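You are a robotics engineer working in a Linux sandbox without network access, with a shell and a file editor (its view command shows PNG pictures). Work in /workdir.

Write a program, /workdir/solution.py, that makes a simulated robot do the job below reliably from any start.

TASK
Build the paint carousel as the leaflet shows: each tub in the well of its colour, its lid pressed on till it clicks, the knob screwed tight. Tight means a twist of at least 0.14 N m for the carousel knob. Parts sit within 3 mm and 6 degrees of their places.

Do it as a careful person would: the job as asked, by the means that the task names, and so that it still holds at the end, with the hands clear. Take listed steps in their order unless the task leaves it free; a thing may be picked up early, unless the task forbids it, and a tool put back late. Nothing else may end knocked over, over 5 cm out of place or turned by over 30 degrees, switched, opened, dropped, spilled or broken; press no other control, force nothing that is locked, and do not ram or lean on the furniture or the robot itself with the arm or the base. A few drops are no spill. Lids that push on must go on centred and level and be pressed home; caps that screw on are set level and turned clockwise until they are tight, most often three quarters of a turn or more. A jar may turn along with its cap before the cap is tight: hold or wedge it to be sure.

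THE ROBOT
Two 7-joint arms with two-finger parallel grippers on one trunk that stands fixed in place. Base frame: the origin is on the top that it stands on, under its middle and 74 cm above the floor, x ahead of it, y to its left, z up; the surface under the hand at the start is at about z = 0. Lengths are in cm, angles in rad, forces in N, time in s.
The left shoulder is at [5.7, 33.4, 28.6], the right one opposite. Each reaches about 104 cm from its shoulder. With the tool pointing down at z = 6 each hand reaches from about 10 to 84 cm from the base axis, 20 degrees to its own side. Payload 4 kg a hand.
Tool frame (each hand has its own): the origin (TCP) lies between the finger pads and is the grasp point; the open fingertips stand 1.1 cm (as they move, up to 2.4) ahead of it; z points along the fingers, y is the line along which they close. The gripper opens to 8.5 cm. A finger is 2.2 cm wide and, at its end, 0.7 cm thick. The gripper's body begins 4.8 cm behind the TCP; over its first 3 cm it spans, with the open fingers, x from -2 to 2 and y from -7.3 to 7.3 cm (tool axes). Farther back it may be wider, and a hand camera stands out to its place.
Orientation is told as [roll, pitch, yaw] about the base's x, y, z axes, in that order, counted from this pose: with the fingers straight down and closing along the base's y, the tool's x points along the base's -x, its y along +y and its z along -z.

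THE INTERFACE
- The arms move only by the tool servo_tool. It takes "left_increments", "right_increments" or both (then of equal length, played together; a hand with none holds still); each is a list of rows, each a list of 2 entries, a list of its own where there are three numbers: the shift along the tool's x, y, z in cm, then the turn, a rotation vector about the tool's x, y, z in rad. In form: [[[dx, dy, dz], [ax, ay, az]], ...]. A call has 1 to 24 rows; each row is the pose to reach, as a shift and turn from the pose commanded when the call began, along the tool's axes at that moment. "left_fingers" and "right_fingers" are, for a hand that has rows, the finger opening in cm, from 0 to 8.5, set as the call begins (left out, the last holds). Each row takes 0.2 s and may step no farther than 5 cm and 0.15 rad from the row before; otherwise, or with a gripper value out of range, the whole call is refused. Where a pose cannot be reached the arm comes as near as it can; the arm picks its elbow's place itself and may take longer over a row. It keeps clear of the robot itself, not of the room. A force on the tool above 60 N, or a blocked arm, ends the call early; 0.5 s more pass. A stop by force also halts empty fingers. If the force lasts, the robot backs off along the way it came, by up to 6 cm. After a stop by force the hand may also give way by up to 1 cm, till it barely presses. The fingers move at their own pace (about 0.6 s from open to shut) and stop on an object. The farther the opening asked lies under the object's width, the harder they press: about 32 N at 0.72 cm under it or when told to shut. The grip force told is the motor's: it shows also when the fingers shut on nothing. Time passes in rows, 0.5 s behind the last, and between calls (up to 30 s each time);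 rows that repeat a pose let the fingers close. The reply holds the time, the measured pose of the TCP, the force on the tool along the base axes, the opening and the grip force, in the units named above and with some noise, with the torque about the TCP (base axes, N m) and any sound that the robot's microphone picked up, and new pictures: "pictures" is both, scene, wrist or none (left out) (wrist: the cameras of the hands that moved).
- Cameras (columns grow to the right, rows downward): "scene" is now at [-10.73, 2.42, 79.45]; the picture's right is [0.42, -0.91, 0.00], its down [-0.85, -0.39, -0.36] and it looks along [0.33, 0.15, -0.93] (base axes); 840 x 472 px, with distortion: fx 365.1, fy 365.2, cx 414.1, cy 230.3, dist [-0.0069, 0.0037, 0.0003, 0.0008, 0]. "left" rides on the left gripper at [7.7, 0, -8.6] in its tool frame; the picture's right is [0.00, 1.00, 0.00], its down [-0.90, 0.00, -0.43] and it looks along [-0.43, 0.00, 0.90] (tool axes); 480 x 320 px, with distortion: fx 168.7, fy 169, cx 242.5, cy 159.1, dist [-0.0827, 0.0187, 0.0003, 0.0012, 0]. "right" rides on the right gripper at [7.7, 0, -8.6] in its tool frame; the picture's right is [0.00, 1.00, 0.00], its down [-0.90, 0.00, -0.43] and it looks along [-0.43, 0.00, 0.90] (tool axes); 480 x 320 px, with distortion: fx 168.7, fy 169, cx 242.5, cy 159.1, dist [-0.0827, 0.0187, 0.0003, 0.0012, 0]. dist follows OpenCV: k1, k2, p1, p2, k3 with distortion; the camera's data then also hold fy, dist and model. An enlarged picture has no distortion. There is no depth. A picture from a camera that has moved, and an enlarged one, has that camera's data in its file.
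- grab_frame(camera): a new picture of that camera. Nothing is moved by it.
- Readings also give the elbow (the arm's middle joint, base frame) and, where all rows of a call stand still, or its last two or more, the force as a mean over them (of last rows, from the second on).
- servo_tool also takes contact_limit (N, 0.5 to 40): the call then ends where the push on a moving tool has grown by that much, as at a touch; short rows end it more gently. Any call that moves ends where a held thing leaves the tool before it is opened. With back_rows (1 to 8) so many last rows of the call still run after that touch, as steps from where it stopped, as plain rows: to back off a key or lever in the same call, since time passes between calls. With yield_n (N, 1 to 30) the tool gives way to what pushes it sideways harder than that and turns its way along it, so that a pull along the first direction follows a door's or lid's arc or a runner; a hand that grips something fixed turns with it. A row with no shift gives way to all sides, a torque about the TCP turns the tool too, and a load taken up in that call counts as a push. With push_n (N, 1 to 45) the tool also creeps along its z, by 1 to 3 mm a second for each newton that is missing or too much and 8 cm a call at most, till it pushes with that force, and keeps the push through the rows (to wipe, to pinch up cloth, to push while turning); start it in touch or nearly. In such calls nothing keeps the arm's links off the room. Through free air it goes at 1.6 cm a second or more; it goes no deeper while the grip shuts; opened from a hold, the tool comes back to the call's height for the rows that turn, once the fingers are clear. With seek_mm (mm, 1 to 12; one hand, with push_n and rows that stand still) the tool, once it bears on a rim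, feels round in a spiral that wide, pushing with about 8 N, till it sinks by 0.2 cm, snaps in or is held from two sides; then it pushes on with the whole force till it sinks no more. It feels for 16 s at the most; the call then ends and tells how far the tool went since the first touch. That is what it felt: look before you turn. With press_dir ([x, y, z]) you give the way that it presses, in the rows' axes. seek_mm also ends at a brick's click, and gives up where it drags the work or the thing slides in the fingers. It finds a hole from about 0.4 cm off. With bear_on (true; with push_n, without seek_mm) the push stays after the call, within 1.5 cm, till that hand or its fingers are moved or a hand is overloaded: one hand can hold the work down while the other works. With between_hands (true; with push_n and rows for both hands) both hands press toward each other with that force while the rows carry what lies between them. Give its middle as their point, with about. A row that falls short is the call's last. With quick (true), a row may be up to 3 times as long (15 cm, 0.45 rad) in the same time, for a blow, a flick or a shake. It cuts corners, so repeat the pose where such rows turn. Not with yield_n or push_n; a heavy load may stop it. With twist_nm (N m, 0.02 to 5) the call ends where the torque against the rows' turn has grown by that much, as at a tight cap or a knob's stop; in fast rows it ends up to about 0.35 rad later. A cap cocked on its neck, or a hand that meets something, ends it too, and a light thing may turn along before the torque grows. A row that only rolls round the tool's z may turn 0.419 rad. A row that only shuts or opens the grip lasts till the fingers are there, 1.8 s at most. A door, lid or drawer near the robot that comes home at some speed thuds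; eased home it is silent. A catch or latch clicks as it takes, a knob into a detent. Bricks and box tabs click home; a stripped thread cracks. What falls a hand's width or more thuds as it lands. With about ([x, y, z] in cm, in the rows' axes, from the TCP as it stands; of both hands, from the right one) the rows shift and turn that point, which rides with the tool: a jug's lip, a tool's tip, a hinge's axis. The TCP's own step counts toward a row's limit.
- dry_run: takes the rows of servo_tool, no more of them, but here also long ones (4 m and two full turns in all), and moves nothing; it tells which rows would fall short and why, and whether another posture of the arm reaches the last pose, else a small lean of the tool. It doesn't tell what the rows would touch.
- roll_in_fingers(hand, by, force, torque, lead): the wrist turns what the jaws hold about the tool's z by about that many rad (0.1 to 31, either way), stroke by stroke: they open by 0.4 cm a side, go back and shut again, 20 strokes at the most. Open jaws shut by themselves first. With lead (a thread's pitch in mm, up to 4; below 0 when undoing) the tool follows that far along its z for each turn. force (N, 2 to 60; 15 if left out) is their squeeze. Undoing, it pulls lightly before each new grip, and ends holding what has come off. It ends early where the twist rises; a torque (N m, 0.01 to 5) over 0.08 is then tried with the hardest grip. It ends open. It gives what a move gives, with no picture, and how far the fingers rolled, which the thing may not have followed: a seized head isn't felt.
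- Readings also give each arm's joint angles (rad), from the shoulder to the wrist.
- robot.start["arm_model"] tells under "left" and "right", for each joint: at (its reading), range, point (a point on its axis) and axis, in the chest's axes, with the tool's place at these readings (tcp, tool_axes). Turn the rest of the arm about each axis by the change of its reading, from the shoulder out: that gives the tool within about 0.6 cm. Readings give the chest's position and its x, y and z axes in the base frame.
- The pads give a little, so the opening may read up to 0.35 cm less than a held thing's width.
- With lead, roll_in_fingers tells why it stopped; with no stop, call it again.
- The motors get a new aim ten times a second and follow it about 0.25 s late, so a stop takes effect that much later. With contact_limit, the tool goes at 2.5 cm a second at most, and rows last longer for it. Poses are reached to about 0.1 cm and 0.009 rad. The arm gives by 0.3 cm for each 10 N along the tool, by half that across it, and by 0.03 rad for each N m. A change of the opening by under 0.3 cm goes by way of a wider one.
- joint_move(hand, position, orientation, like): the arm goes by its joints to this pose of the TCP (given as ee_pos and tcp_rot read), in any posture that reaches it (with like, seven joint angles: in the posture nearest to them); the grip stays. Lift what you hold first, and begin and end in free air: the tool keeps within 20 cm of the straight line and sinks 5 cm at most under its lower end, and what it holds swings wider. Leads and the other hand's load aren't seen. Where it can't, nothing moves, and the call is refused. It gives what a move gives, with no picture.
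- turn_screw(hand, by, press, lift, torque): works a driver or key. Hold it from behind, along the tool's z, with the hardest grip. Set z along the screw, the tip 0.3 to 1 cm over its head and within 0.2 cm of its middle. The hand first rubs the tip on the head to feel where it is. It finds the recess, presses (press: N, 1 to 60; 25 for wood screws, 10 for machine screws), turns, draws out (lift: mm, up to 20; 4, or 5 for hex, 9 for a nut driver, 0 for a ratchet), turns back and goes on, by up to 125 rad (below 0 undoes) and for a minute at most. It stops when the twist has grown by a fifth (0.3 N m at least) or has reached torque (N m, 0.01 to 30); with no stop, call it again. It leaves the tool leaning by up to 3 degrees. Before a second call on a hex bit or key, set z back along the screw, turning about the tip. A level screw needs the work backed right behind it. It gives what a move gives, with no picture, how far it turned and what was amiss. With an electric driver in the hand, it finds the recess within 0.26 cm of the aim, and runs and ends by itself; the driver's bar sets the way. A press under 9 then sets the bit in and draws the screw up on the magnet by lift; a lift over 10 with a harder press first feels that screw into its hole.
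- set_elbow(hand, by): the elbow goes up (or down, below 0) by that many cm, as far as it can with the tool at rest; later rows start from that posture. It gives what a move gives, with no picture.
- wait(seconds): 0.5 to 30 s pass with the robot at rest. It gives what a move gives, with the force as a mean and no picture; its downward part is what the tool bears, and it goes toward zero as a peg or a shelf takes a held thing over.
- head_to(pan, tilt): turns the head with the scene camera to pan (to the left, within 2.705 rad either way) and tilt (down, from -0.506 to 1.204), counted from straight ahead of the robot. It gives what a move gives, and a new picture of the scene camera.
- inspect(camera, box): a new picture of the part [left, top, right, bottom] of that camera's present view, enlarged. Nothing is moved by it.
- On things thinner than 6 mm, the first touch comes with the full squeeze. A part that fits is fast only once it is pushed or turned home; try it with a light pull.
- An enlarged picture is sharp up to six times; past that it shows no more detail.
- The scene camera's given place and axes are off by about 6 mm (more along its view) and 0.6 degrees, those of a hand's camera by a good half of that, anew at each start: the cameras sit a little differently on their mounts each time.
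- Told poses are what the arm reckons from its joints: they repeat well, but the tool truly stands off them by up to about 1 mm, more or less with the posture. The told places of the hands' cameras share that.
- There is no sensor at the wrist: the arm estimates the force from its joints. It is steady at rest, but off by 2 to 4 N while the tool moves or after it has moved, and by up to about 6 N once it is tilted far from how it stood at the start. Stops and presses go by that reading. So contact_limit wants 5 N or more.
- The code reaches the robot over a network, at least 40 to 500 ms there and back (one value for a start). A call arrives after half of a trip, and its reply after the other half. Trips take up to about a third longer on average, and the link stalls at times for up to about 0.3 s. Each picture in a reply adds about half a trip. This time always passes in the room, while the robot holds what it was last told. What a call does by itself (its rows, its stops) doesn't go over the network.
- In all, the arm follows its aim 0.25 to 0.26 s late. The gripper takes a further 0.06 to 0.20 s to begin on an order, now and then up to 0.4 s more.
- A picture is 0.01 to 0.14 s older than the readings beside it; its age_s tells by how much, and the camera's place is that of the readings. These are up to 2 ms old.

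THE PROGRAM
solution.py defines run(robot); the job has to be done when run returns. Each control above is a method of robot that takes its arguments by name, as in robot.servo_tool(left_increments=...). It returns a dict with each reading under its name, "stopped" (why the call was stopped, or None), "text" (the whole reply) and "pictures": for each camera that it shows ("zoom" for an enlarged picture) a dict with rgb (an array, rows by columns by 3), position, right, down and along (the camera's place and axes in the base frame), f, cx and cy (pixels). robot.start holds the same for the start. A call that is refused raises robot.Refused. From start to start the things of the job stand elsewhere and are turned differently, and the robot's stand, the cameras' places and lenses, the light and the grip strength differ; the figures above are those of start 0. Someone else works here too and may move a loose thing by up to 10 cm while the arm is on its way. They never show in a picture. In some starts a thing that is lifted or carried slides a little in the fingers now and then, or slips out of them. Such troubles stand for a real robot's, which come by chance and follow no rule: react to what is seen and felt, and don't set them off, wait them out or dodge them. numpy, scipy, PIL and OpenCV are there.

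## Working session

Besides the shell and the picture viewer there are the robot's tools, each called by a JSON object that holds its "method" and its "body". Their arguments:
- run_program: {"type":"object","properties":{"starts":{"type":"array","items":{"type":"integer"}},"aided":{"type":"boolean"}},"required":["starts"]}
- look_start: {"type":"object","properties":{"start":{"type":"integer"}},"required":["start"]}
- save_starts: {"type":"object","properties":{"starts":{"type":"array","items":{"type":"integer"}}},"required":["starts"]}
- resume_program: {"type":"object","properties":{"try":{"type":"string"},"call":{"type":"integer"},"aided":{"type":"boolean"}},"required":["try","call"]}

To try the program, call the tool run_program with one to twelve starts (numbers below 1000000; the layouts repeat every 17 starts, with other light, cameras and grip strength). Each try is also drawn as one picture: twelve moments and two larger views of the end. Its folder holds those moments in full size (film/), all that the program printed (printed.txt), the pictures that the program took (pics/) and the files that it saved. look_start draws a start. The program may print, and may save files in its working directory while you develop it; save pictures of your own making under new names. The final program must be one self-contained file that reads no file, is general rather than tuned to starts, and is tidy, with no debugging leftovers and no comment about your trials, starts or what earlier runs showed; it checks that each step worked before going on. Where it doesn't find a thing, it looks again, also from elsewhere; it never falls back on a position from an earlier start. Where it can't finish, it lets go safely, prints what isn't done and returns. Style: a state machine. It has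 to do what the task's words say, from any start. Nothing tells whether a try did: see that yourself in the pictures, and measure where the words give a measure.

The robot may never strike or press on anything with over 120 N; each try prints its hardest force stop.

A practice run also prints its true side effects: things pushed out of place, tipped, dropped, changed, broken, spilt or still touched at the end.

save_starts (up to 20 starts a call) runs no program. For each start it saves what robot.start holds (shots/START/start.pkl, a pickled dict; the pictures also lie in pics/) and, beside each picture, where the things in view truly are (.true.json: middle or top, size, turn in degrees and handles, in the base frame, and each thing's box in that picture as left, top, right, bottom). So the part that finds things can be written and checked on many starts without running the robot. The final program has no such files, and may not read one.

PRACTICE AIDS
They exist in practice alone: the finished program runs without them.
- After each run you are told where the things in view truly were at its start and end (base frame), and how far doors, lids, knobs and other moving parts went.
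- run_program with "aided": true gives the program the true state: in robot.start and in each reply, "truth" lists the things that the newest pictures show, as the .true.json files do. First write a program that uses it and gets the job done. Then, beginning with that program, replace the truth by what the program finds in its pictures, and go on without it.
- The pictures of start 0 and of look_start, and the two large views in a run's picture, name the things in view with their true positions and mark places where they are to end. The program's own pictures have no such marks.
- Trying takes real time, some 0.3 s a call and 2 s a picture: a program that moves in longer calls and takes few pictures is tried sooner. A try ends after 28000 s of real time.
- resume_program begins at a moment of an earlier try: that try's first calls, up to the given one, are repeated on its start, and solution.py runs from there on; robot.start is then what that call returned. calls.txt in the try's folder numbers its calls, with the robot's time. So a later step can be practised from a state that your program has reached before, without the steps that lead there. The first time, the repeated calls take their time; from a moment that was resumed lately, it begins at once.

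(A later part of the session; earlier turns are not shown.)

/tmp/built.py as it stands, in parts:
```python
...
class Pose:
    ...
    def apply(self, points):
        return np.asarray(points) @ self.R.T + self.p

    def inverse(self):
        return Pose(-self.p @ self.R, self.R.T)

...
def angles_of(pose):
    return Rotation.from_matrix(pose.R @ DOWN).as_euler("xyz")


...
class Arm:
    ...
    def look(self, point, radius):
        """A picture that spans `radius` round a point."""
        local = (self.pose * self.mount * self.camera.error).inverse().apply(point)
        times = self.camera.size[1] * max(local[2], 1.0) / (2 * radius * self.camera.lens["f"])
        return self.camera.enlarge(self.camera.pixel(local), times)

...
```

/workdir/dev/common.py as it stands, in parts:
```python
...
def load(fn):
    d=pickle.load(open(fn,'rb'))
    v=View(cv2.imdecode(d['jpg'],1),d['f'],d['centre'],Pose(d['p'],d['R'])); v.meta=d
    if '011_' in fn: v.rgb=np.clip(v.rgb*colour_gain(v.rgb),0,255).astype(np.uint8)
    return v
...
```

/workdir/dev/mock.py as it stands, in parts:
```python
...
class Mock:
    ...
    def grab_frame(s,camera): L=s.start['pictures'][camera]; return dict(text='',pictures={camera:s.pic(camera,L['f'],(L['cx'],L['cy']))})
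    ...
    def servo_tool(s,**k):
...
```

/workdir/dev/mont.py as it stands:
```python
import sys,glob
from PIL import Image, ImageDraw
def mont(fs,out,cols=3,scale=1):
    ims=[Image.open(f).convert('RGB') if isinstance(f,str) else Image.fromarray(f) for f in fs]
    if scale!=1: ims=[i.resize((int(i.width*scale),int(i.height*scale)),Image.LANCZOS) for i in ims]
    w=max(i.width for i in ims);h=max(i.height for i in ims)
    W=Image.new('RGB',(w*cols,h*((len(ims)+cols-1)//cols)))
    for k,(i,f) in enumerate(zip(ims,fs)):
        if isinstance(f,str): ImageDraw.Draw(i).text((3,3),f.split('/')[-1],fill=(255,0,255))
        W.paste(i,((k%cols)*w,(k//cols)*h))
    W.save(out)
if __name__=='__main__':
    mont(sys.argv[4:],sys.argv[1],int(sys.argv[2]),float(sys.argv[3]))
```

```bash
cd /workdir; cut -c1-220 runs/014_start17/log.txt | head -190
```

```text
[0] SURVEY bearing ring 
[20]     locate v1 1 [33.94 20.7   0.  ]
[20] CALIBRATE bearing ring 
[26]     at left [32.86 19.   26.86] [ 0.    0.   -2.09] q [-0.1  0.1 -0.7  1.9  0.   1.2 -1.6]
[26]     locate v2 1 [34.15 20.14  0.  ]
[28]     at left [34.2  20.17 19.03] [-0.    0.   -1.31] q [-0.1  0.2 -0.6  2.1  0.1  0.9 -2.4]
[30]     at left [31.13 14.89 15.47] [-0.   0.  -2.1] q [ 0.   0.3 -0.7  2.1  0.3  0.8 -2. ]
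[33]     at left [34.13 20.24 15.56] [ 0.01  0.01 -2.88] q [-0.3  0.4 -0.9  2.2  0.4  0.8 -1.1]
[47]     at right [33.11 21.82 27.13] [ 0.  -0.   2.1] q [ 0.9  0.8 -0.5  0.8  0.4  1.6 -2.3]
[47]     locate v6 1 [34.11 20.05  0.  ]
[49]     at right [34.11 20.06 18.99] [0.   0.01 2.88] q [ 0.8  0.9 -0.7  1.   0.5  1.4 -1.7]
[51]     at right [31.04 25.24 15.5 ] [0.  0.  2.1] q [ 1.   1.  -0.5  0.9  0.4  1.4 -2.4]
[51]       dry right hand would fall short: row 15, 16, 17, 18, 19, 20 (row 15: joint 7 at its end (1 is at the shoulder); short by 0.1 cm and 1.361 rad; another posture of th
[53]     at right [34.1 20.  15.5] [ 0.   -0.    1.57] q [ 0.9  0.8 -0.4  1.1  0.3  1.2 -2.9]
[53]     supports [0.81, 0.85, 0.85, 0.88, 0.83, 0.83, 0.68, 0.83, 0.85, 0.85, 0.76, 0.86]
[53] CHART bearing ring 
[66]     scan v10 missing []
[66]     supports [0.68]
[66] APPROACH bearing ring [21.55 31.87  1.28] t25.2
[91]     at right [21.61 31.89 11.23] [-0.   -0.    2.09] q [ 1.2  1.1 -0.4  0.8  0.4  1.3 -2.5]
[91]     fit v11 bearing ring 19.6 [21.58 31.85  1.18] t25.0 true ([21.6, 31.9, 1.2], 25, 152.0)
[91] GRASP bearing ring 
[94]     at right [21.72 29.95  5.34] [-0.   -0.44  1.62] q [ 1.1  0.9 -0.2  1.6 -0.   0.3 -2.7]
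[98]     took [-0.06  0.    1.95] t179.8 3.4 18.1
[99]     supports [0.78, 0.82]
[99] CARRY bearing ring 
[102]     at right [31.73 27.09 15.96] [-0.01  0.    1.88] q [ 1.2  1.  -0.   0.8  0.   1.4 -2.4]
[102]     locate v13 1 [34.02 19.97  0.  ]
[103]     hold v15 [-0.26 -0.06  1.99] t179.2 [ 0.    0.01 -1.  ]
[103]     supports [0.86, 0.69, 0.81, 0.31, 0.8]
[103] MOUNT bearing ring [34.01 19.97  2.35]
[114]   s {'contact_limit': 7} stopped in row 14 (right hand): the force on the tool change  [34.05, 19.81, 7.23] F [0.5, 3.9, -2.7] T [0.06, -0.14, 0.11] 
[117] CHECK bearing ring 
[119]     fit v16 bearing ring 13.0 [33.99 20.01  2.21] t0.2 true ([34.0, 20.0, 2.4], 0, 158.0)
[119] APPROACH turntable [35.76 42.63  2.61] t0.3
[132]     at left [35.78 42.54 12.55] [ 0.    0.   -2.09] q [-0.5  0.3 -0.3  2.2  0.1  0.6 -0.9]
[132]     supports [0.67]
[132] GRASP turntable 
[134]     at left [35.76 42.67  7.9 ] [ 0.   -0.   -2.09] q [-0.5  0.4 -0.2  2.2  0.2  0.5 -0.9]
[138]     took [ 0.05 -0.    2.52] t179.9 3.28 19.7
[140]     supports [0.65, 0.64]
[140] CARRY turntable 
[144]     at left [28.76 10.72 17.71] [ 0.   -0.   -2.09] q [ 0.4  0.2 -0.5  2.1  0.1  0.8 -2. ]
[144]     locate v19 1 [33.99 20.1   0.  ]
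[146]     hold v21 [-0.25  0.07  2.53] t179.7 [-0.  0. -1.]
[146]     supports [0.76, 0.13, 0.5, 0.53, 0.19, 0.18]
[146] MOUNT turntable [33.99 20.1   4.7 ]
[152]   s {'contact_limit': 7} stopped in row 20 (left hand): the force on the tool changed  [34.1, 20.33, 14.03] F [1.7, -1.7, -1.2] T [0.16, 0.16, -0.02] 
[154]   s {'contact_limit': 7} stopped in row 4 (left hand): the force on the tool changed   [34.08, 20.3, 13.39] F [2.4, -1.0, -2.5] T [0.13, 0.21, 0.18] 
[155]   s {'contact_limit': 7} stopped in row 2 (left hand): the force on the tool changed   [34.09, 20.28, 13.34] F [2.9, -2.0, -3.2] T [0.2, 0.4, 0.11] 
[156]   s {'contact_limit': 7} stopped in row 3 (left hand): the force on the tool changed   [34.08, 20.26, 13.29] F [2.5, -3.1, -2.6] T [0.2, 0.38, 0.14] 
[157]   s {'contact_limit': 7} stopped in row 3 (left hand): the force on the tool changed   [34.09, 20.25, 13.24] F [1.4, -1.6, -3.8] T [0.11, 0.25, 0.09] 
[160] CHECK turntable 
[161]     supports [0.67]
[161] APPROACH carrying grip [43.33 26.86  1.81] t0.7
[163]     at left [43.43 26.84 11.76] [-0.   0.  -2.1] q [-0.   0.5 -0.3  2.   0.2  0.7 -1.4]
[163]     fit v23 carrying grip 22.0 [43.37 27.01  1.79] t0.0 true ([43.4, 26.9, 1.8], 0, 179.0)
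[163] GRASP carrying grip 
[165]     at left [43.35 27.02  7.16] [ 0.   -0.   -2.22] q [-0.   0.6 -0.3  2.   0.2  0.6 -1.3]
[169]     took [ 0.05 -0.    2.1 ] t180.0 2.36 18.7
[171]     supports [0.7, 0.8]
[171] CARRY carrying grip 
[174]     at left [29.37 14.08 17.34] [-0.    0.   -2.23] q [ 0.3  0.2 -0.4  2.1  0.1  0.8 -1.7]
[174]     locate v25 1 [33.96 20.09  0.  ]
[176]     hold v27 [-0.24  0.07  2.1 ] t179.7 [ 0.    0.01 -1.  ]
[176]     supports [0.72, 0.58, 0.7, 0.25, 0.25]
[176] MOUNT carrying grip [33.99 20.11  8.3 ]
[184]   s {'contact_limit': 7} stopped in row 3 (left hand): the force on the tool changed   [34.12, 20.25, 12.79] F [1.1, -2.1, -3.6] T [0.06, -0.07, 0.16] 
[185]   s {'contact_limit': 7} stopped in row 3 (left hand): the force on the tool changed   [34.12, 20.25, 12.74] F [0.5, -1.7, -1.5] T [0.11, 0.05, 0.15] 
[186]   s {'contact_limit': 7} stopped in row 3 (left hand): the force on the tool changed   [34.1, 20.22, 12.7] F [1.1, -0.9, 0.5] T [-0.04, 0.11, -0.05] 
[187]   s {'contact_limit': 7} stopped in row 3 (left hand): the force on the tool changed   [34.13, 20.22, 12.47] F [0.7, -2.1, 0.7] T [0.14, 0.07, 0.06] 
[190] CHECK carrying grip 
[191]     fit v28 carrying grip 18.8 [34.03 20.12  8.31] t0.1 true ([34.0, 20.0, 8.3], 0, -172.0)
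[191] APPROACH knob [21.3  60.25  1.28] t0.9
[196]     at left [21.31 60.22 11.11] [ 0.   -0.   -2.09] q [-1.1  0.3 -0.   2.2  0.   0.6 -0. ]
[196]     fit v29 knob 16.9 [21.51 60.46  0.93] t0.8 true ([21.5, 60.4, 0.9], 0, -110.0)
[196] GRASP knob 
[198]     at left [21.52 60.44  5.61] [-0.   -0.01 -2.63] q [-1.2  0.5 -0.1  2.3  0.2  0.4  0.4]
[203]     took [-0.02  0.    1.67] t179.7 3.16 18.1
[204]     supports [0.83, 0.78]
[204] CARRY knob 
[209]     at left [27.53 16.46 16.06] [ 0.   -0.   -2.63] q [ 0.3  0.2 -0.4  2.2  0.1  0.7 -1.3]
[209]     locate v31 1 [33.96 20.12  0.  ]
[211]     hold v33 [-0.27  0.06  1.79] t179.3 [-0.01  0.   -1.  ]
[211]     supports [0.69, 0.61, 0.67, 0.67, 0.66]
[211] MOUNT knob [34.02 20.17 11.15]
[215]   s {'contact_limit': 7} stopped in row 8 (left hand): the force on the tool changed   [34.27, 20.41, 13.65] F [1.0, -1.2, 1.9] T [0.22, 0.23, 0.17] 
[220]   s {'push_n': 8, 'twist_nm': 0.3} None  [33.82, 19.95, 13.42] F [0.6, -0.8, 7.9] T [0.33, 0.27, 0.09] 
[224]   s {'push_n': 8, 'twist_nm': 0.3} None  [33.93, 20.18, 13.36] F [2.3, -5.2, 8.0] T [-0.06, 0.1, 0.01] 
[227] CHECK knob 
[227]     fit v34 knob 21.4 [34.06 20.1  11.87] t0.5 true ([34.0, 20.0, 11.9], 0, -27.0)
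[227] SCREW knob [34.06 20.1  11.87] t0.5
[229]     at left [34.14 20.05 16.05] [-0.    0.   -1.05] q [-0.5  0.9 -1.6  2.1  0.9  1.2  2.7]
[292]       call roll_ {'hand': 'left', 'by': 12.566370614359172, 'force': 30, 'torque': 0.25, 'lead': 1.25} None  [34.01, 20.0, 13.25] F [0.3, -0.6, 1.0] T [0.18, -0.02, 0.03] 12.566
[354]       call roll_ {'hand': 'left', 'by': 12.566370614359172, 'force': 30, 'torque': 0.25, 'lead': 1.25} None  [33.97, 20.05, 13.1] F [0.0, -0.8, 1.4] T [0.15, 0.07, 0.02] 12.566
[412]       call roll_ {'hand': 'left', 'by': 12.566370614359172, 'force': 30, 'torque': 0.25, 'lead': 1.25} the twist at the wrist rose to the torque asked for  [33.99, 19.99, 12.98] F [0.8, -0.5, 0.7] T [0.23, 0.1, 0.0
[412] CHECK knob 
[413]     fit v35 knob 21.9 [34.07 20.12 11.14] t0.5 true ([34.0, 20.0, 11.2], 0, 131.0)
[413] APPROACH red tub [ 27.68 -10.14   2.49] t1.0
[417]     at left [ 27.71 -10.2   12.4 ] [ 0.01  0.   -0.52] q [ 0.5  0.9 -1.1  1.6  0.9  1.2  1.8]
[417]     fit v36 red tub 30.5 [27.68 -9.94  2.69] t0.3 true ([27.6, -10.0, 2.8], 0, 98.0)
[417]     fit v36 red lid 17.7 [ 28.69 -10.54   1.34] t175.3 true ([21.6, 4.9, 1.5], 0, -91.0)
[417] GRASP red tub 
[419]     at left [27.77 -9.91  8.11] [-0.01 -0.   -0.6 ] q [ 0.5  1.  -1.1  1.7  1.   1.1  1.9]
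[424]     took [ 0.01 -0.    2.09] t179.8 3.2 17.5
[426]     supports [0.79, 0.81]
[426] CARRY red tub 
[429]     at left [34.35 15.84 17.49] [-0.    0.   -0.61] q [-0.4  0.7 -1.5  2.   0.8  1.2  2.3]
[429]     locate v38 1 [34.06 20.11  0.  ]
[430]     hold v40 [-0.14  0.07  2.15] t179.5 [-0.01 -0.   -1.  ]
[430]     supports [0.63, 0.53, 0.66, 0.32, 0.29]
[430] MOUNT red tub [28.21 20.11  5.6 ]
[437]   s {'contact_limit': 7} stopped in row 18 (left hand): the force on the tool changed  [28.12, 20.07, 7.53] F [1.1, -0.1, 1.7] T [0.0, -0.03, 0.26] 
[440] CHECK red tub 
[442]     fit v41 red tub 27.5 [28.24 20.14  5.41] t0.3 true ([28.1, 20.1, 5.6], 0, 98.0)
[442] APPROACH yellow tub [28.05 -0.6   3.05] t0.7
[445]     at left [28.01 -0.67 13.13] [-0.01  0.   -0.53] q [ 0.3  0.8 -1.2  1.9  0.8  1.1  1.9]
[445]     fit v42 yellow tub 31.8 [28.26 -0.42  2.71] t0.4 true ([28.2, -0.5, 2.8], 0, 116.0)
[445]     fit v42 yellow lid 19.2 [29.24 -0.91  1.51] t177.7 true ([52.9, -14.3, 0.6], 0, -160.0)
[445] GRASP yellow tub 
[447]     at left [28.31 -0.38  8.1 ] [ 0.    0.01 -0.56] q [ 0.3  0.9 -1.1  1.9  0.9  1.   1.8]
[452]     took [-0.04  0.    2.11] t179.9 3.16 17.2
[453]     supports [0.75, 0.77]
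[453] CARRY yellow tub 
[455]     at left [35.75  7.99 17.37] [ 0.    0.   -1.08] q [-0.1  0.8 -1.4  1.9  0.9  1.3  2.7]
[455]     locate v44 1 [33.99 20.09  0.  ]
[457]     hold v46 [-0.18  0.07  2.15] t179.7 [-0.  0. -1.]
[457]     supports [0.62, 0.47, 0.69, 0.37, 0.43]
[457] MOUNT yellow tub [32.15 14.59  5.6 ]
[464]   s {'contact_limit': 7} stopped in row 18 (left hand): the force on the tool changed  [31.99, 14.66, 7.55] F [0.5, 0.9, 1.8] T [0.02, 0.23, 0.11] 
[467] CHECK yellow tub 
[468]     fit v47 yellow tub 26.0 [32.11 14.73  5.5 ] t0.1 true ([32.0, 14.7, 5.6], 0, 86.0)
[468] APPROACH green tub [18.61 13.87  2.21] t0.4
[487]     at right [18.61 13.85 12.26] [-0.   0.   2.1] q [ 1.   0.7 -0.6  1.6  0.4  0.9 -2.7]
[487]     fit v48 green tub 29.2 [18.73 13.98  1.79] t0.3 true ([18.8, 14.0, 1.9], 0, 149.0)
[487]     fit v48 green lid 18.9 [18.22 14.91  0.82] t176.8 true ([11.0, 2.1, 0.6], 0, -14.0)
[487] GRASP green tub 
[489]     at right [18.72 14.01  7.1 ] [-0.    0.    1.99] q [ 1.1  0.7 -0.4  1.7  0.4  0.8 -2.8]
[494]     took [0.   0.   1.98] t180.0 3.16 16.2
[496]     supports [0.81, 0.84]
[496] CARRY green tub 
[499]     at right [35.66 23.65 17.25] [-0.    0.    1.98] q [ 1.   0.9 -0.3  0.9  0.3  1.4 -2.4]
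[499]     locate v50 1 [33.99 20.03  0.  ]
[500]     hold v52 [-0.16 -0.06  2.01] t179.6 [-0.    0.01 -1.  ]
[500]     supports [0.53, 0.53, 0.75, 0.32, 0.28]
[500] MOUNT green tub [38.64 16.46  5.6 ]
[510] CHECK green tub 
[512]     fit v53 green tub 28.8 [38.61 16.41  5.44] t0.2 true ([38.6, 16.4, 5.6], 0, 149.0)
[512] APPROACH blue tub [15.62 -6.95  2.64] t0.9
[516]     at right [15.63 -7.   12.61] [-0.   -0.    2.09] q [ 0.8  0.3 -0.5  2.3  0.2  0.6 -2.5]
[516]     fit v54 blue tub 30.3 [15.92 -6.96  1.8 ] t0.2 true ([15.9, -6.9, 1.9], 0, 156.0)
[516]     fit v54 blue lid 19.6 [15.45 -6.03  0.77] t176.9 true ([48.8, -6.7, 0.6], 0, -114.0)
[516] GRASP blue tub 
[518]     at right [15.86 -6.97  7.13] [0.01 0.01 2.16] q [ 0.9  0.4 -0.4  2.3  0.4  0.4 -2.6]
[522]     took [-0.03  0.    2.1 ] t179.8 3.16 15.6
[524]     supports [0.76, 0.84]
[524] CARRY blue tub 
[527]   s {} stopped in row 9 (right hand): the held thing left the tool;  [23.28, 9.33, 12.32] F [-0.7, 1.5, -1.3] T [0.01, -0.09, 0.03] 
[527]   !!! TROUBLE carry blue tub it left the fingers [23.28  9.33 12.32]
[527] RECOVER blue tub 
[527] APPROACH blue tub [23.26  9.34  2.35] t0.1
[528]     at right [23.27  9.2  12.29] [-0.    0.    2.62] q [ 0.8  0.6 -0.5  1.7  0.4  0.9 -2.1]
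[528]   !!! TROUBLE approach blue tub it is not where it seemed to be [23.27  9.2  12.29]
[528] RECOVER blue tub 
[528] SEARCH blue tub 
[530]     at right [21.52 10.26 20.06] [ 0.   -0.    2.62] q [ 0.8  0.5 -0.6  1.6  0.3  1.1 -2. ]
[530]     scan v57 missing []
[530] APPROACH blue tub [18.47 -1.66  2.78] t0.7
[546]     at left [18.49 -1.58 12.72] [ 0.   0.  -2.1] q [ 0.7  0.5 -0.7  2.   0.5  0.8 -2.7]
[546]     fit v58 blue tub 25.9 [18.4  -1.5   2.72] t0.2 true ([18.4, -1.6, 2.8], 0, 165.0)
[546]     fit v58 blue lid 20.8 [17.95 -2.25  1.81] t152.3 true ([48.8, -6.7, 0.6], 0, -114.0)
[546] GRASP blue tub 
[549]     at left [18.45 -1.45  8.06] [-0.    0.   -2.09] q [ 0.8  0.6 -0.5  2.1  0.5  0.6 -2.8]
[554]     took [0.01 0.   2.08] t179.9 3.16 16.4
[555]     supports [0.74, 0.8]
[555] CARRY blue tub 
[558]     at left [35.05 16.84 17.38] [ 0.    0.   -2.09] q [ 0.1  0.3 -0.5  2.1  0.2  0.8 -1.8]
[558]     locate v60 1 [34.01 20.12  0.  ]
[560]     hold v62 [-0.24  0.07  2.13] t179.7 [-0.  0. -1.]
[560]     supports [0.51, 0.55, 0.7, 0.31, 0.29]
[560] MOUNT blue tub [38.85 23.37  5.6 ]
[567]   s {'contact_limit': 7} stopped in row 11 (left hand): the force on the tool changed  [38.9, 23.55, 8.33] F [1.3, -0.3, 0.0] T [0.16, 0.28, -0.04] 
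[570]   s {'contact_limit': 7} stopped in row 9 (left hand): the force on the tool changed   [38.91, 23.58, 8.31] F [-1.4, -1.9, 2.2] T [0.07, 0.25, -0.14] 
[574]   s {'contact_limit': 7} stopped in row 9 (left hand): the force on the tool changed   [38.82, 23.63, 8.23] F [-0.7, -1.3, -0.4] T [-0.01, 0.25, -0.13] 
[577]   s {'contact_limit': 7} stopped in row 10 (left hand): the force on the tool changed  [38.85, 23.57, 8.16] F [-0.4, -1.9, 0.2] T [0.17, 0.33, -0.03] 
[580]   s {'contact_limit': 7} stopped in row 8 (left hand): the force on the tool changed   [38.85, 23.62, 8.27] F [-0.8, -0.5, 2.7] T [-0.12, 0.29, -0.06] 
[587] CHECK blue tub 
[589]     fit v63 blue tub 23.2 [38.82 23.51  5.5 ] t0.6 true ([38.8, 23.5, 5.6], 0, 164.0)
[589] APPROACH purple tub [13.46 21.48  2.08] t0.6
[605]     at right [13.45 21.42 12.15] [0.  0.  2.1] q [ 1.1  0.8 -0.6  1.4  0.5  1.1 -2.8]
```

```bash
cd /workdir; cat dev/common.py dev/see.py; sed -n 1,110p dev/mock.py | cut -c1-200
```

```text
import sys,glob,json,pickle,os
sys.path.insert(0,'/workdir/dev')
import numpy as np, cv2
def build(upto='99'):
    src=''.join(open(f).read() for f in sorted(glob.glob('/workdir/src/*.py')) if os.path.basename(f)[:2]<=upto)
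    open('/tmp/built.py','w').write(src)
    sys.path.insert(0,'/tmp'); import importlib, built; return importlib.reload(built)
S=build()
globals().update({k:v for k,v in vars(S).items() if not k.startswith('__')})
from mont import mont
def load(fn):
    d=pickle.load(open(fn,'rb'))
    v=View(cv2.imdecode(d['jpg'],1),d['f'],d['centre'],Pose(d['p'],d['R'])); v.meta=d
    if '011_' in fn: v.rgb=np.clip(v.rgb*colour_gain(v.rgb),0,255).astype(np.uint8)
    return v
def truth(start):
    T={}
    for f in glob.glob(f'/workdir/shots/{start%17}/pics/*.true.json'):
        d=json.load(open(f))
        for t in (d if isinstance(d,list) else d.get('things',d.get('truth',[]))): T.update({t['name']:t} if 'size' in t or t['name'] not in T else {})
    return T
def save(fn,rgb,scale=1):
    if scale!=1: rgb=cv2.resize(rgb,None,fx=scale,fy=scale,interpolation=cv2.INTER_AREA if scale<1 else cv2.INTER_CUBIC)
    cv2.imwrite(fn,np.ascontiguousarray(rgb[...,::-1]) if rgb.ndim==3 else rgb)
def overlay(view,items,k=2,col=(0,255,255)):
    im=cv2.resize(view.rgb,None,fx=k,fy=k,interpolation=cv2.INTER_CUBIC)
    for shape,pose in items:
        o=view.outline(shape,pose)
        if len(o[0])==0: continue
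        _,px,_=view.draw(o,pose)
        for u,v in (px+.5)*k-.5:
            if 0<=v<im.shape[0] and 0<=u<im.shape[1]: im[int(round(min(v,im.shape[0]-1))),int(round(min(u,im.shape[1]-1)))]=col
    return im
def shape_of(n):
    for k,s in (('foot',FOOT),('turntable',TURNTABLE),('ring',RING),('grip',GRIP),('knob',KNOB),('lid',LID),('tub',TUB)):
        if k in n: return s
def shot(s,cam):
    p=pickle.load(open(f'/workdir/shots/{s}/start.pkl','rb'))['pictures'][cam]
    K=np.array([[p['f'],0,p['cx']-.5],[0,p['fy'],p['cy']-.5],[0,0,1]])
    return View(cv2.undistort(p['rgb'],K,np.array(p['dist'],float)),p['f'],K[:2,2],Camera.told(p))
"""see.py dir n1 n2 ... : montage of saved views with the believed pose"""
from common import *
d=sys.argv[1]; ims=[]
for n in sys.argv[2:]:
    v=load(glob.glob(f'{d}/v{int(n):03d}_*')[0]); m=v.meta
    im=overlay(v,[(shape_of(m['part']),Pose(*m['pose']))] if m['pose'] else [],1)
    if im.shape[1]>500: im=cv2.resize(im,None,fx=.6,fy=.6,interpolation=cv2.INTER_AREA)
    ims.append(cv2.putText(im,n,(3,14),0,.5,(255,0,255)))
mont(ims,'/workdir/pics/a.png',min(len(ims),4 if ims[0].shape[1]<500 else 2),.8 if len(ims)>2 else 1)
"""usage: mock.py layout [seed] [faults]  - crude stand-in robot for finding code and planning errors"""
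import os,sys; os.environ['OMP_NUM_THREADS']=os.environ['OPENBLAS_NUM_THREADS']='1'
import pickle,json,glob,runpy,numpy as np,cv2
cv2.setNumThreads(1)
lay=int(sys.argv[1]); seed=int(sys.argv[2]) if len(sys.argv)>2 else 0; faults=sys.argv[3] if len(sys.argv)>3 else ''
d=f'/tmp/mock/{lay}_{seed}'; os.system(f'rm -rf {d}; mkdir -p {d}'); os.chdir(d); rng=np.random.default_rng(seed*100+lay)
G=runpy.run_path('/workdir/solution.py'); globals().update({k:v for k,v in G.items() if k[0]!='_'})
T={}
for f in glob.glob(f'/workdir/shots/{lay}/pics/*.true.json'):
    for t in json.load(open(f))['things']:
        if 'size' in t or t['name'] not in T: T[t['name']]=t
RGB=dict(red=(190,45,50),yellow=(235,195,50),green=(70,150,70),blue=(55,95,175),purple=(140,75,180))
spec={'carousel foot':(FOOT,(70,100,85)),'bearing ring':(RING,(170,105,45)),'carousel turntable':(TURNTABLE,(230,228,215)),'carrying grip':(GRIP,(215,175,130)),'carousel knob':(KNOB,(65,65,68))}
for c in COLOURS: spec[f'{c} paint tub']=(TUB,RGB[c]); spec[f'{c} tub lid']=(LID,RGB[c])
P={}
for n,(sh,_) in spec.items():
    t=T.get(n,{'centre':[13.1,44.3,sh.half]}); R=turn(np.radians(t.get('yaw',0)-90)*UP)
    P[n]=Pose(np.array(t['centre'],float),turn(np.radians(t.get('tilt',0))*heading(rng.uniform(0,6.3)))@R)
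if 'r' in faults:
    for n,(sh,_) in spec.items():
        while sh.radius<3:
            p=np.r_[rng.uniform([8,-30],[48,60]) if lay!=8 else rng.uniform([12,-25],[88,14]),sh.half]
            if all(norm((p-q.p)[:2])>spec[m][0].radius+3.2 for m,q in P.items() if m!=n) and min(norm(p[:2]-[5.7,33.4]),norm(p[:2]-[5.7,-33.4]),norm(p[:2])+1.5)>10: P[n]=Pose(p); break
lc=np.array(T.get('carousel leaflet',{'centre':[61,14,0]})['centre'])*[1,1,0]; LR=turn((lay==8)*np.pi/2*UP)
LEAF=Pose(lc,LR).apply([[-9.65,-21,0],[-9.65,21,0],[3.8,21,26.5],[3.8,-21,26.5]])
def mesh(sh):
    a=np.linspace(0,2*np.pi,49); Q=[];N=[]
    for x,y,r,z,dr,dz in sh.faces:
        A=[x,y,z]+r*heading(a); B=[x,y,z+dz]+(r+dr)*heading(a); Q.append(np.stack([A[:-1],A[1:],B[1:],B[:-1]],1)); N.append(unit(dz*heading(a[1:]-.065)-dr*UP))
    return np.vstack(Q),np.vstack(N)
M={sh:mesh(sh) for sh,_ in spec.values()}
def render(cam,f,c,size):
    v=View(np.zeros((2,2,3)),2*f,2*np.array(c)-.5,cam); im=np.full((size[1]*2,size[0]*2,3),(175,150,112),np.uint8); L=[]
    if ((LEAF-cam.p)@cam.axis>1).all(): cv2.fillConvexPoly(im,v.project(LEAF).astype(np.int32),(205,205,200))
    for n,(sh,col) in spec.items():
        Q=P[n].apply(M[sh][0]); N=M[sh][1]@P[n].R.T; px=v.project(Q); m=Q.mean(1)
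        ok=(((cam.p-m)*N).sum(1)>0)&((Q-cam.p)@cam.axis>1).all(1)&(px.max(1)>0).all(1)&(px.min(1)<2*np.array(size)).all(1)
        C=np.tile(col,(len(m),1)); l=M[sh][0].mean(1)
        if sh is FOOT: C[l[:,2]>4.5]=(190,190,195)
        if sh is TURNTABLE:
            for w,cc in zip(WELL_PLACES,COLOURS): C[(norm((l-w)[:,:2])<2.1)&(l[:,2]>-1)]=RGB[cc]
        L+=[(z,p,np.multiply(col,s).tolist()) for col,z,p,s in zip(C[ok],m[ok,2],(px[ok]*16).astype(np.int32),(.7+.3*N[:,2]+.06*N[:,0]-.03*(P[n].p[2]+sh.half-m[:,2])*(sh is not FOOT))[ok])]
    for _,p,col in sorted(L,key=lambda e:e[0]): cv2.fillConvexPoly(im,p,col,8,4)
    return np.clip(cv2.resize(im,tuple(size),interpolation=cv2.INTER_AREA)+rng.normal(0,1.5,(size[1],size[0],1)),0,255).astype(np.uint8)
def floor_at(n):
    p=P[n].p; post=P['carousel foot'].p; sh=spec[n][0]; r=norm((p-post)[:2])
    if r<.3 and sh in(RING,TURNTABLE,GRIP,KNOB): return {RING:1.8,TURNTABLE:2.9,GRIP:6.5,KNOB:11.02-.77*Mock.turned/37.7}[sh]
    if r<8.3 and P['carousel turntable'].p[2]>4: return 7.05 if sh is LID and norm((p-P[n.replace('tub lid','paint tub')].p)[:2])<.3 else 3.7
    return 0
class Mock:
    turned=0
    class Refused(Exception): pass
    def __init__(s):
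        s.start=pickle.load(open(f'/workdir/shots/{lay}/start.pkl','rb')); s.r={k:v for k,v in s.start.items() if k!='pictures'}; s.held={}; s.moves=0
        s.head=Camera.told(s.start['pictures']['scene']); s.mount={h:s.pose(h).inverse()*Camera.told(s.start['pictures'][h]) for h in('left','right')}
        s.err={h:Pose(rng.normal(0,.3,3),turn(rng.normal(0,.004,3))) for h in('left','right','scene')}; s.K={h:Arm(Link(s),h) for h in s.mount}
    def pose(s,h): return Pose(np.array(s.r[h+'_ee_pos']),attitude(s.r[h+'_tcp_rot']))
    def pic(s,c,f,ctr):
        cam=s.head if c=='scene' else s.pose(c)*s.mount[c]; L=s.start['pictures'][c]
        return dict(L,rgb=render(cam*s.err[c],f,ctr,L['rgb'].shape[1::-1]),f=f,cx=ctr[0],cy=ctr[1],dist=[0]*5,position=cam.p,right=cam.R[:,0],down=cam.R[:,1],along=cam.R[:,2])
    def grab_frame(s,camera): L=s.start['pictures'][camera]; return dict(text='',pictures={camera:s.pic(camera,L['f'],(L['cx'],L['cy']))})
    def inspect(s,camera,box):
        L=s.start['pictures'][camera]; k=L['rgb'].shape[1]/(box[2]-box[0]); s.r['time']+=.6
        return dict(text='',pictures={'zoom':s.pic(camera,L['f']*k,((L['cx']-box[0])*k,(L['cy']-box[1])*k))})
    def reply(s,stopped=None,**k): s.r['time']+=.8; return dict(s.r,stopped=stopped,text='',pictures={},**k)
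    def head_to(s,pan,tilt):
        s.head=Pose(np.array([-9.3,0,80.2]),np.array([[0,-np.sin(tilt),np.cos(tilt)],[-1,0,0],[0,-np.cos(tilt),-np.sin(tilt)]])); return dict(s.reply(),**s.grab_frame('scene'))
    def put(s,h,g,q):
        for _ in range(30):
            pt,ax,fr=s.K[h].skeleton(q); e=np.r_[(g.p-pt[7])/100,Rotation.from_matrix(g.R@fr.T).as_rotvec()]
            if norm(e)<1e-4: break
            J=np.hstack([np.cross(ax,pt[7]-pt[:7])/100,ax]); q=np.clip(q+J@np.linalg.solve(J.T@J+1e-4*np.eye(6),e*min(1,.3/norm(e))),*s.K[h].limits.T)
        s.r.update({h+'_joint angles':q,h+'_ee_pos':pt[7],h+'_tcp_rot':angles_of(Pose(pt[7],fr))})
    def joint_move(s,hand,position,orientation,like): s.put(hand,Pose(np.array(position),attitude(orientation)),np.array(like)); s.r['time']+=5; return s.reply()
    def dry_run(s,**k): return dict(text='')
    def wait(s,seconds): return s.reply()
    def roll_in_fingers(s,hand,by,**k):
        r=min(by,37.7-Mock.turned); Mock.turned+=r; n='carousel knob'; P[n]=Pose(np.r_[P[n].p[:2],floor_at(n)+.9]); s.held.pop(hand,0); s.r[hand+'_opening']=4.8
        return s.reply('the twist at the wrist rose to the torque asked for' if r<by else None,**{'fingers rolled':r})
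    def scatter(s,n,R,far):
        for _ in range(99):
            p=P[n].p+rng.uniform(0,far)*heading(rng.uniform(0,7))
            if all(norm((p-q.p)[:2])>spec[m][0].radius+spec[n][0].radius+.5 for m,q in P.items() if m!=n) and ((p-lc)@LR)[0]<-10-spec[n][0].radius and p[0]>13: break
        P[n]=Pose(np.r_[p[:2],spec[n][0].drop(Pose(R=R))],R); print('  mock put',n,P[n].p.round(1),round(np.degrees(P[n].tilt)))
    def servo_tool(s,**k):
        h='left' if 'left_increments' in k else 'right'; base=s.pose(h); rows=k[h+'_increments']; assert len(rows)<=24; json.dumps(k)
        if h+'_fingers' in k:
            w=s.r[h+'_opening']=k[h+'_fingers']
            if h in s.held: n,_=s.held.pop(h); P[n]=P[n].moved((floor_at(n)+spec[n][0].drop(P[n])-P[n].p[2])*UP)
            for n,(sh,_) in spec.items():
                l=base.inverse()*P[n]; wd=3.25 if sh is TURNTABLE else 2*sh.radius
                if 0<w<wd<5 and norm(l.p-[0,0,2.2])<1.5: s.held[h]=(n,Pose(l.p*[1,0,1],l.R)); s.r[h+'_opening']=wd-.06
        last=Pose()
        for d,a in rows:
            g=Pose(np.array(d),turn(a)); s.r['time']+=.2
            if norm(g.p-last.p)>5 or Rotation.from_matrix(g.R@last.R.T).magnitude()>.15: raise s.Refused('step')
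            last=g; s.put(h,base*g,np.array(s.r[h+'_joint angles']))
            if h in s.held:
                n,l=s.held[h]; P[n]=s.pose(h)*l; sh=spec[n][0]
                if 'twist_nm' in k and Mock.turned>37.6: s.r[h+'_wrist_torque']=[0,0,.3]; return s.reply('the torque grew by the amount asked')
                if 'contact_limit' in k and P[n].p[2]-(sh.half if P[n].tilt<.1 else sh.drop(P[n]))<floor_at(n): return s.reply('the force on the tool changed by as much as was asked')
                if 'd' in faults and len(k)==1 and rng.random()<.008 and floor_at(n)==0:
                    del s.held[h]; s.r[h+'_opening']-=.9; s.scatter(n,turn(rng.choice({TUB:[0,1,1,2],GRIP:[0,1],TURNTABLE:[0]}.get(sh,[0,2]))*np.pi/2*heading(rng.uniform(0,7))),10); return s.reply('th
            elif 'm' in faults and s.moves<3 and 12<s.pose(h).p[2]<16 and rng.random()<.02:
                n=min(P,key=lambda n:norm(P[n].p-s.pose(h).p))
                if floor_at(n)==0 and (n!='carousel foot' or floor_at('bearing ring')==0): s.moves+=1; s.scatter(n,np.eye(3),10)
        s.r[h+'_wrist_torque']=[0,0,0]
        if 'push_n' in k and h in s.held: Mock.turned=min(37.7,Mock.turned+rows[-1][1][2])
        return s.reply(**({'heard':'snap'} if 'push_n' in k and h not in s.held else {}))
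m=Mock(); run(m); print('mock',lay,seed,'time',round(m.r['time']),'not placed:',[n for n in P if floor_at(n)==0 and 'foot' not in n]); os.system('' if 'k' in faults else 'rm -f *.pkl')
```

```bash
cd /workdir; cut -c1-200 runs/014_start17/log.txt | sed -n 191,330p | grep -v "supports\|locate\|    at " ; cat > dev/h1.py <<'E'
from common import *
np.set_printoptions(precision=2,suppress=True,linewidth=200)
def tn(n): return {'turntable':'carousel turntable','knob':'carousel knob'}.get(n,n.replace(' tub',' paint tub').replace(' lid',' tub lid'))
for fn in sorted(glob.glob(sys.argv[1]+'/v*look.pkl')):
    if not any(k in fn for k in('grasp','carry')): continue
    m=pickle.load(open(fn,'rb')); t=m['truth'].get(tn(m['part'])); tool=Pose(*m['tool'])
    print(os.path.basename(fn)[:10],m['part'],'true in tool',tool.inverse().apply(t[0]),'yaw',angles_of(tool)[2].round(2),'tcp',tool.p,t[0])
E
python dev/h1.py runs/014_start17 | awk 'NR%4==0||NR%4==1'
```

```text
[605]     fit v64 purple tub 28.9 [13.52 21.52  1.78] t0.3 true ([13.6, 21.6, 1.9], 0, 163.0)
[605]     fit v64 purple lid 19.0 [12.99 22.48  0.76] t176.1 true ([40.1, 9.6, 0.6], 0, -84.0)
[605] GRASP purple tub 
[613]     took [-0.02  0.    2.02] t180.0 3.2 16.7
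[615] CARRY purple tub 
[619]     hold v68 [-0.2  -0.06  2.04] t179.3 [-0.    0.01 -1.  ]
[619] MOUNT purple tub [32.26 25.55  5.6 ]
[629] CHECK purple tub 
[631]     fit v69 purple tub 25.3 [32.26 25.45  5.44] t0.7 true ([32.3, 25.5, 5.6], 0, -166.0)
[631] APPROACH red lid [21.36  4.79  1.98] t6.5
[634]     fit v70 red lid 17.0 [21.65  4.84  1.55] t6.8 true ([21.6, 4.9, 1.5], 0, -91.0)
[634] GRASP red lid 
[640]     took [-0.02  0.    1.98] t180.0 3.48 18.8
[642] CARRY red lid 
[646]     hold v74 [-0.18 -0.07  2.  ] t172.9 [-0.12  0.02 -0.99]
[646] MOUNT red lid [28.22 20.03  7.55]
[652]   s {'contact_limit': 7} stopped in row 13 (right hand): the force on the tool change  [28.51, 19.83, 9.44] F [-1.4, 1.0, 2.2] T [-0.02, -0.24, 0.02] 
[655] CHECK red lid 
[656]     fit v75 red lid 15.7 [28.46 19.77  7.79] t0.8 true ([28.3, 19.9, 7.6], 0, -91.0)
[656] PRESS red lid [28.46 19.77  7.79] t0.8
[665]   s {'push_n': 20} None HEARD snap [28.33, 19.97, 10.27] F [-3.3, -3.3, 20.1] T [-0.08, -0.05, -0.01] 
[665] CHECK red lid 
[667]     fit v76 red lid 17.0 [28.33 19.83  7.66] t0.6 true ([28.3, 20.0, 7.5], 0, -91.0)
[667] APPROACH yellow lid [ 52.58 -14.31   0.9 ] t2.5
[671]     fit v77 yellow lid 21.2 [ 53.04 -14.47   0.73] t0.0 true ([52.9, -14.3, 0.6], 0, -160.0)
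[671] GRASP yellow lid 
[678]     took [-0.03 -0.    1.95] t179.8 3.48 18.2
[679] CARRY yellow lid 
[685]     hold v81 [-0.31 -0.06  2.11] t179.2 [ 0.01  0.01 -1.  ]
[685] MOUNT yellow lid [32.35 14.55  7.55]
[692]   s {'right_fingers': 4.8} None HEARD snap [32.44, 14.28, 9.51] F [-0.8, 0.3, -0.5] T [0.06, -0.05, 0.09] 
[694] CHECK yellow lid 
[695]     fit v82 yellow lid 17.2 [32.41 14.32  7.8 ] t0.8 true ([32.3, 14.5, 7.6], 0, -175.0)
[695] PRESS yellow lid [32.41 14.32  7.8 ] t0.8
[703]   s {'push_n': 20} None  [32.48, 14.38, 10.4] F [-3.0, -4.6, 19.3] T [-0.16, -0.13, 0.07] 
[703] CHECK yellow lid 
[705]     fit v83 yellow lid 18.2 [32.45 14.33  7.8 ] t0.7 true ([32.4, 14.5, 7.6], 0, -175.0)
[705] APPROACH green lid [10.8   2.01  1.38] t9.8
[708]     fit v84 green lid 18.5 [11.06  2.    0.69] t0.5 true ([11.0, 2.1, 0.6], 0, -14.0)
[708] GRASP green lid 
[716]     took [0.03 0.   1.97] t179.9 3.48 18.8
[718] CARRY green lid 
[722]     hold v88 [-0.16 -0.06  2.04] t179.2 [-0.01 -0.   -1.  ]
[722] MOUNT green lid [38.8  16.76  7.55]
[731] CHECK green lid 
[732]     fit v89 green lid 16.9 [38.93 16.72  7.77] t0.6 true ([38.8, 16.7, 7.6], 0, -15.0)
[732] PRESS green lid [38.93 16.72  7.77] t0.6
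[741]   s {'push_n': 20} None HEARD snap [39.15, 16.91, 10.25] F [-0.8, -2.8, 19.4] T [0.21, 0.1, 0.3] 
[741] CHECK green lid 
[743]     fit v90 green lid 16.7 [38.91 16.8   7.63] t0.4 true ([38.8, 16.8, 7.5], 0, -15.0)
[743] APPROACH blue lid [48.47 -6.75  0.88] t2.9
[746]     fit v91 blue lid 15.4 [48.86 -6.77  0.7 ] t0.7 true ([48.8, -6.7, 0.6], 0, -114.0)
[746] GRASP blue lid 
[759]     took [ 0.03 -0.    1.85] t179.8 3.48 18.1
[760] CARRY blue lid 
[767]     hold v95 [-0.04 -0.07  1.89] t179.2 [ 0.01  0.01 -1.  ]
[767] MOUNT blue lid [38.49 23.74  7.55]
[775] CHECK blue lid 
[776]     fit v96 blue lid 14.8 [38.58 23.8   7.84] t1.5 true ([38.5, 23.7, 7.6], 0, 125.0)
[776] PRESS blue lid [38.58 23.8   7.84] t1.5
[784]   s {'push_n': 20} None HEARD snap [38.62, 24.02, 10.26] F [-0.2, -3.0, 19.5] T [-0.19, 0.3, 0.05] 
[784] CHECK blue lid 
[786]     fit v97 blue lid 16.7 [38.52 23.66  7.43] t179.8 true ([38.5, 23.6, 7.5], 0, 124.0)
[786]   !!! TROUBLE check blue lid it does not sit in its place [38.63 23.88 16.1 ]
[786] RECOVER blue lid 
[788] APPROACH blue lid [38.52 23.66  7.43] t179.8
[790]     fit v98 blue lid 17.5 [38.53 23.66  7.62] t0.3 true ([38.5, 23.6, 7.5], 0, 124.0)
[790] GRASP blue lid 
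[796]     took [ 0.01 -0.    1.86] t179.7 3.48 18.5
[798] CARRY blue lid 
[802]     hold v102 [ 0.03 -0.06  1.93] t179.1 [-0.    0.02 -1.  ]
[802] MOUNT blue lid [38.45 23.68  7.55]
[811] CHECK blue lid 
[812]     fit v103 blue lid 17.4 [38.6  23.65  7.62] t0.8 true ([38.6, 23.6, 7.5], 0, 108.0)
[812] APPROACH purple lid [39.81  9.48  0.92] t3.0
[815]     fit v104 purple lid 18.9 [40.12  9.62  0.74] t0.7 true ([40.1, 9.6, 0.6], 0, -84.0)
[815] GRASP purple lid 
[823]   s {'contact_limit': 7} stopped in row 7 (right hand): the force on the tool changed  [40.14, 9.49, 3.01] F [0.3, 1.1, 2.0] T [-0.1, 0.0, -0.09] 
[824]   s {'contact_limit': 7} stopped in row 2 (right hand): the force on the tool changed  [40.13, 9.59, 3.0] F [-0.4, 1.7, 1.5] T [-0.09, -0.01, -0.08] 
[824]   !!! TROUBLE grasp purple lid the fingers met something [40.13  9.59  3.  ]
[824] RECOVER purple lid 
[826] APPROACH purple lid [40.09  9.54  0.54] t0.5
[827]     fit v106 purple lid 17.1 [40.12  9.48  0.7 ] t0.7 true ([40.1, 9.6, 0.6], 0, -84.0)
[827] GRASP purple lid 
[834]     took [-0.06 -0.    1.87] t180.0 3.48 18.0
[836] CARRY purple lid 
[840]     hold v110 [-0.24 -0.06  1.9 ] t179.3 [-0.01  0.   -1.  ]
[840] MOUNT purple lid [31.98 25.36  7.55]
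[849] CHECK purple lid 
[850]     fit v111 purple lid 14.6 [32.08 25.28  7.69] t0.6 true ([32.0, 25.3, 7.6], 0, -23.0)
[850] PRESS purple lid [32.08 25.28  7.69] t0.6
v012_grasp bearing ring true in tool [-0.01  0.05  4.58] yaw 1.62 tcp [21.72 29.95  5.34] [21.6, 31.9, 1.2]
v015_carry bearing ring true in tool [-0.13  0.07  1.89] yaw 1.88 tcp [34.01 19.9  15.89] [33.9, 20.0, 14.0]
v018_grasp turntable true in tool [-0.17  0.02  5.2 ] yaw -2.09 tcp [35.76 42.67  7.9 ] [35.7, 42.5, 2.7]
v021_carry turntable true in tool [-0.08 -0.03  2.39] yaw -2.08 tcp [33.97 20.15 17.69] [33.9, 20.1, 15.3]
v024_grasp carrying grip true in tool [-0.05  0.11  5.36] yaw -2.22 tcp [43.35 27.02  7.16] [43.4, 26.9, 1.8]
v027_carry carrying grip true in tool [-0.13 -0.03  1.95] yaw -2.22 tcp [34.01 20.08 17.25] [33.9, 20.0, 15.3]
v030_grasp knob true in tool [0.01 0.03 4.71] yaw -2.63 tcp [21.52 60.44  5.61] [21.5, 60.4, 0.9]
v033_carry knob true in tool [-0.16 -0.03  1.7 ] yaw -2.63 tcp [34.06 20.26 16.  ] [33.9, 20.2, 14.3]
v037_grasp red tub true in tool [ 0.1  -0.13  5.31] yaw -0.6 tcp [27.77 -9.91  8.11] [27.6, -10.0, 2.8]
v040_carry red tub true in tool [ 0.04 -0.03  1.98] yaw -0.61 tcp [28.14 20.1  17.38] [28.1, 20.1, 15.4]
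v043_grasp yellow tub true in tool [-0.02 -0.18  5.3 ] yaw -0.56 tcp [28.31 -0.38  8.1 ] [28.2, -0.5, 2.8]
v046_carry yellow tub true in tool [0.   0.02 2.04] yaw -1.08 tcp [32.18 14.59 17.44] [32.2, 14.6, 15.4]
v049_grasp green tub true in tool [ 0.03 -0.06  5.2 ] yaw 1.99 tcp [18.72 14.01  7.1 ] [18.8, 14.0, 1.9]
v052_carry green tub true in tool [-0.01 -0.08  1.84] yaw 1.98 tcp [38.53 16.46 17.34] [38.6, 16.5, 15.5]
v055_grasp blue tub true in tool [-0.06 -0.12  5.23] yaw 2.16 tcp [15.86 -6.97  7.13] [15.9, -6.9, 1.9]
v061_carry blue tub true in tool [-0.07 -0.02  1.98] yaw -2.09 tcp [35.05 16.84 17.38] [35.0, 16.8, 15.4]
v062_carry blue tub true in tool [-0.01  0.01  2.03] yaw -2.09 tcp [38.79 23.31 17.33] [38.8, 23.3, 15.3]
v067_carry purple tub true in tool [-0.    0.07  1.89] yaw 2.55 tcp [26.03 29.85 17.39] [26.0, 29.8, 15.5]
v068_carry purple tub true in tool [-0.01 -0.05  1.96] yaw 2.56 tcp [32.29 25.55 17.36] [32.3, 25.6, 15.4]
v073_carry red lid true in tool [-0.09  0.    1.82] yaw 2.61 tcp [21.68 23.75 15.92] [21.6, 23.8, 14.1]
v074_carry red lid true in tool [-0.02 -0.01  1.87] yaw 2.61 tcp [28.22 19.98 15.97] [28.2, 20.0, 14.1]
v080_carry yellow lid true in tool [-0.16  0.04  2.05] yaw 2.1 tcp [28.51 21.09 15.95] [28.4, 21.2, 13.9]
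v081_carry yellow lid true in tool [-0.24  0.01  2.04] yaw 2.09 tcp [32.33 14.49 15.94] [32.2, 14.7, 13.9]
v087_carry green lid true in tool [-0.06  0.07  1.99] yaw -3.04 tcp [31.25 15.87 15.99] [31.2, 15.8, 14.0]
v088_carry green lid true in tool [-0.14  0.08  2.02] yaw -3.04 tcp [38.74 16.69 15.92] [38.6, 16.6, 13.9]
v094_carry blue lid true in tool [0.06 0.05 1.83] yaw -1.69 tcp [37.74 16.05 15.93] [37.8, 16.1, 14.1]
v095_carry blue lid true in tool [ 0.   -0.01  1.78] yaw -1.69 tcp [38.52 23.7  15.78] [38.5, 23.7, 14.0]
v101_carry blue lid true in tool [0.03 0.08 1.88] yaw -1.73 tcp [37.21 16.28 15.78] [37.3, 16.3, 13.9]
v102_carry blue lid true in tool [-0.04  0.06  1.92] yaw -1.73 tcp [38.44 23.64 15.82] [38.5, 23.6, 13.9]
v108_carry purple lid true in tool [-0.12  0.02  1.78] yaw 2.7 tcp [24.9  28.57 15.68] [24.8, 28.6, 13.9]
v109_carry purple lid true in tool [-0.12  0.02  1.88] yaw 2.7 tcp [24.9  28.57 15.68] [24.8, 28.6, 13.8]
```

```bash
cd /workdir; ls runs; ls runs/014_start17 | grep -v pkl; cat runs/014_start17/printed.txt | head -30; grep -n "" runs/014_start17/calls.txt | awk -F: '$1>=338 && $1<=375' | cut -c1-160
```

```text
002_start3
003_start3
004_start3
005_start3
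006_start3
007_start3
008_start3
009_start3
010_start3
011_start17
011_start19
011_start21
011_start24
011_start25
011_start27
012_start17
013_start17
014_start17
calls.txt
film
film.png
log.txt
pics
printed.txt
solution.py
carry, blue tub: it left the fingers
approach, blue tub: it is not where it seemed to be
check, blue lid: it does not sit in its place
grasp, purple lid: the fingers met something
The carousel is built.
338:338 642.0 s dry_run
339:339 644.5 s servo_tool
340:340 644.6 s inspect
341:341 644.8 s inspect
342:342 646.1 s servo_tool
343:343 646.2 s inspect
344:344 647.7 s servo_tool
345:345 648.4 s servo_tool
346:346 652.1 s servo_tool
347:347 653.3 s servo_tool
348:348 654.7 s servo_tool
349:349 656.1 s servo_tool
350:350 656.1 s inspect
351:351 658.0 s servo_tool
352:352 658.1 s dry_run
353:353 659.5 s servo_tool
354:354 662.7 s servo_tool
355:355 664.9 s servo_tool
356:356 666.9 s servo_tool
357:357 667.0 s inspect
358:358 667.7 s dry_run
359:359 671.3 s servo_tool
360:360 671.4 s inspect
361:361 672.1 s dry_run
362:362 673.2 s servo_tool
363:363 673.3 s inspect
364:364 674.2 s servo_tool
365:365 676.2 s servo_tool
366:366 677.6 s servo_tool
367:367 679.1 s servo_tool
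368:368 679.3 s dry_run
369:369 683.5 s servo_tool
370:370 683.5 s inspect
371:371 683.8 s inspect
372:372 685.0 s servo_tool
373:373 685.1 s inspect
374:374 686.6 s servo_tool
375:375 687.4 s servo_tool
```

```bash
cd /workdir; sed -n 375,392p runs/014_start17/calls.txt | tr '\n' ';'; cat > solution.py <<'E'
import numpy as np
def run(robot):
    def tr():
        r=robot.grab_frame(camera='right')
        print('   ',[(t['name'],{k:v for k,v in t.items() if k not in('name','box','size')}) for t in r['truth'] if 'yellow' in t['name']])
    def go(d,n=3,**k):
        r=robot.servo_tool(right_increments=[[list(d),[0,0,0]]]*n,**k)
        print(d,k,r['right_ee_pos'],r['right_wrist_force'],r['right_opening'],r.get('heard'),r['stopped'])
        return r
    print(robot.start['right_ee_pos']); tr()
    go([0,0,.3])
    for i in range(14):
        go([0,0,.06])
        if i in(6,9,11,13): tr()
    go([0,0,0],right_fingers=4.8); tr()
    go([0,0,-.1]);go([0,0,0],right_fingers=2.5)
    go([0,0,-.5]); tr()
E
```

```text
375 687.4 s servo_tool;376 690.5 s servo_tool;377 692.1 s servo_tool;378 693.5 s servo_tool;379 694.9 s servo_tool;380 695.0 s inspect;381 696.9 s servo_tool;382 697.0 s dry_run;383 698.2 s servo_tool;384 701.1 s servo_tool;385 703.3 s servo_tool;386 705.1 s servo_tool;387 705.2 s inspect;388 705.9 s dry_run;389 708.2 s servo_tool;390 708.3 s inspect;391 709.0 s dry_run;392 711.9 s servo_tool;
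```

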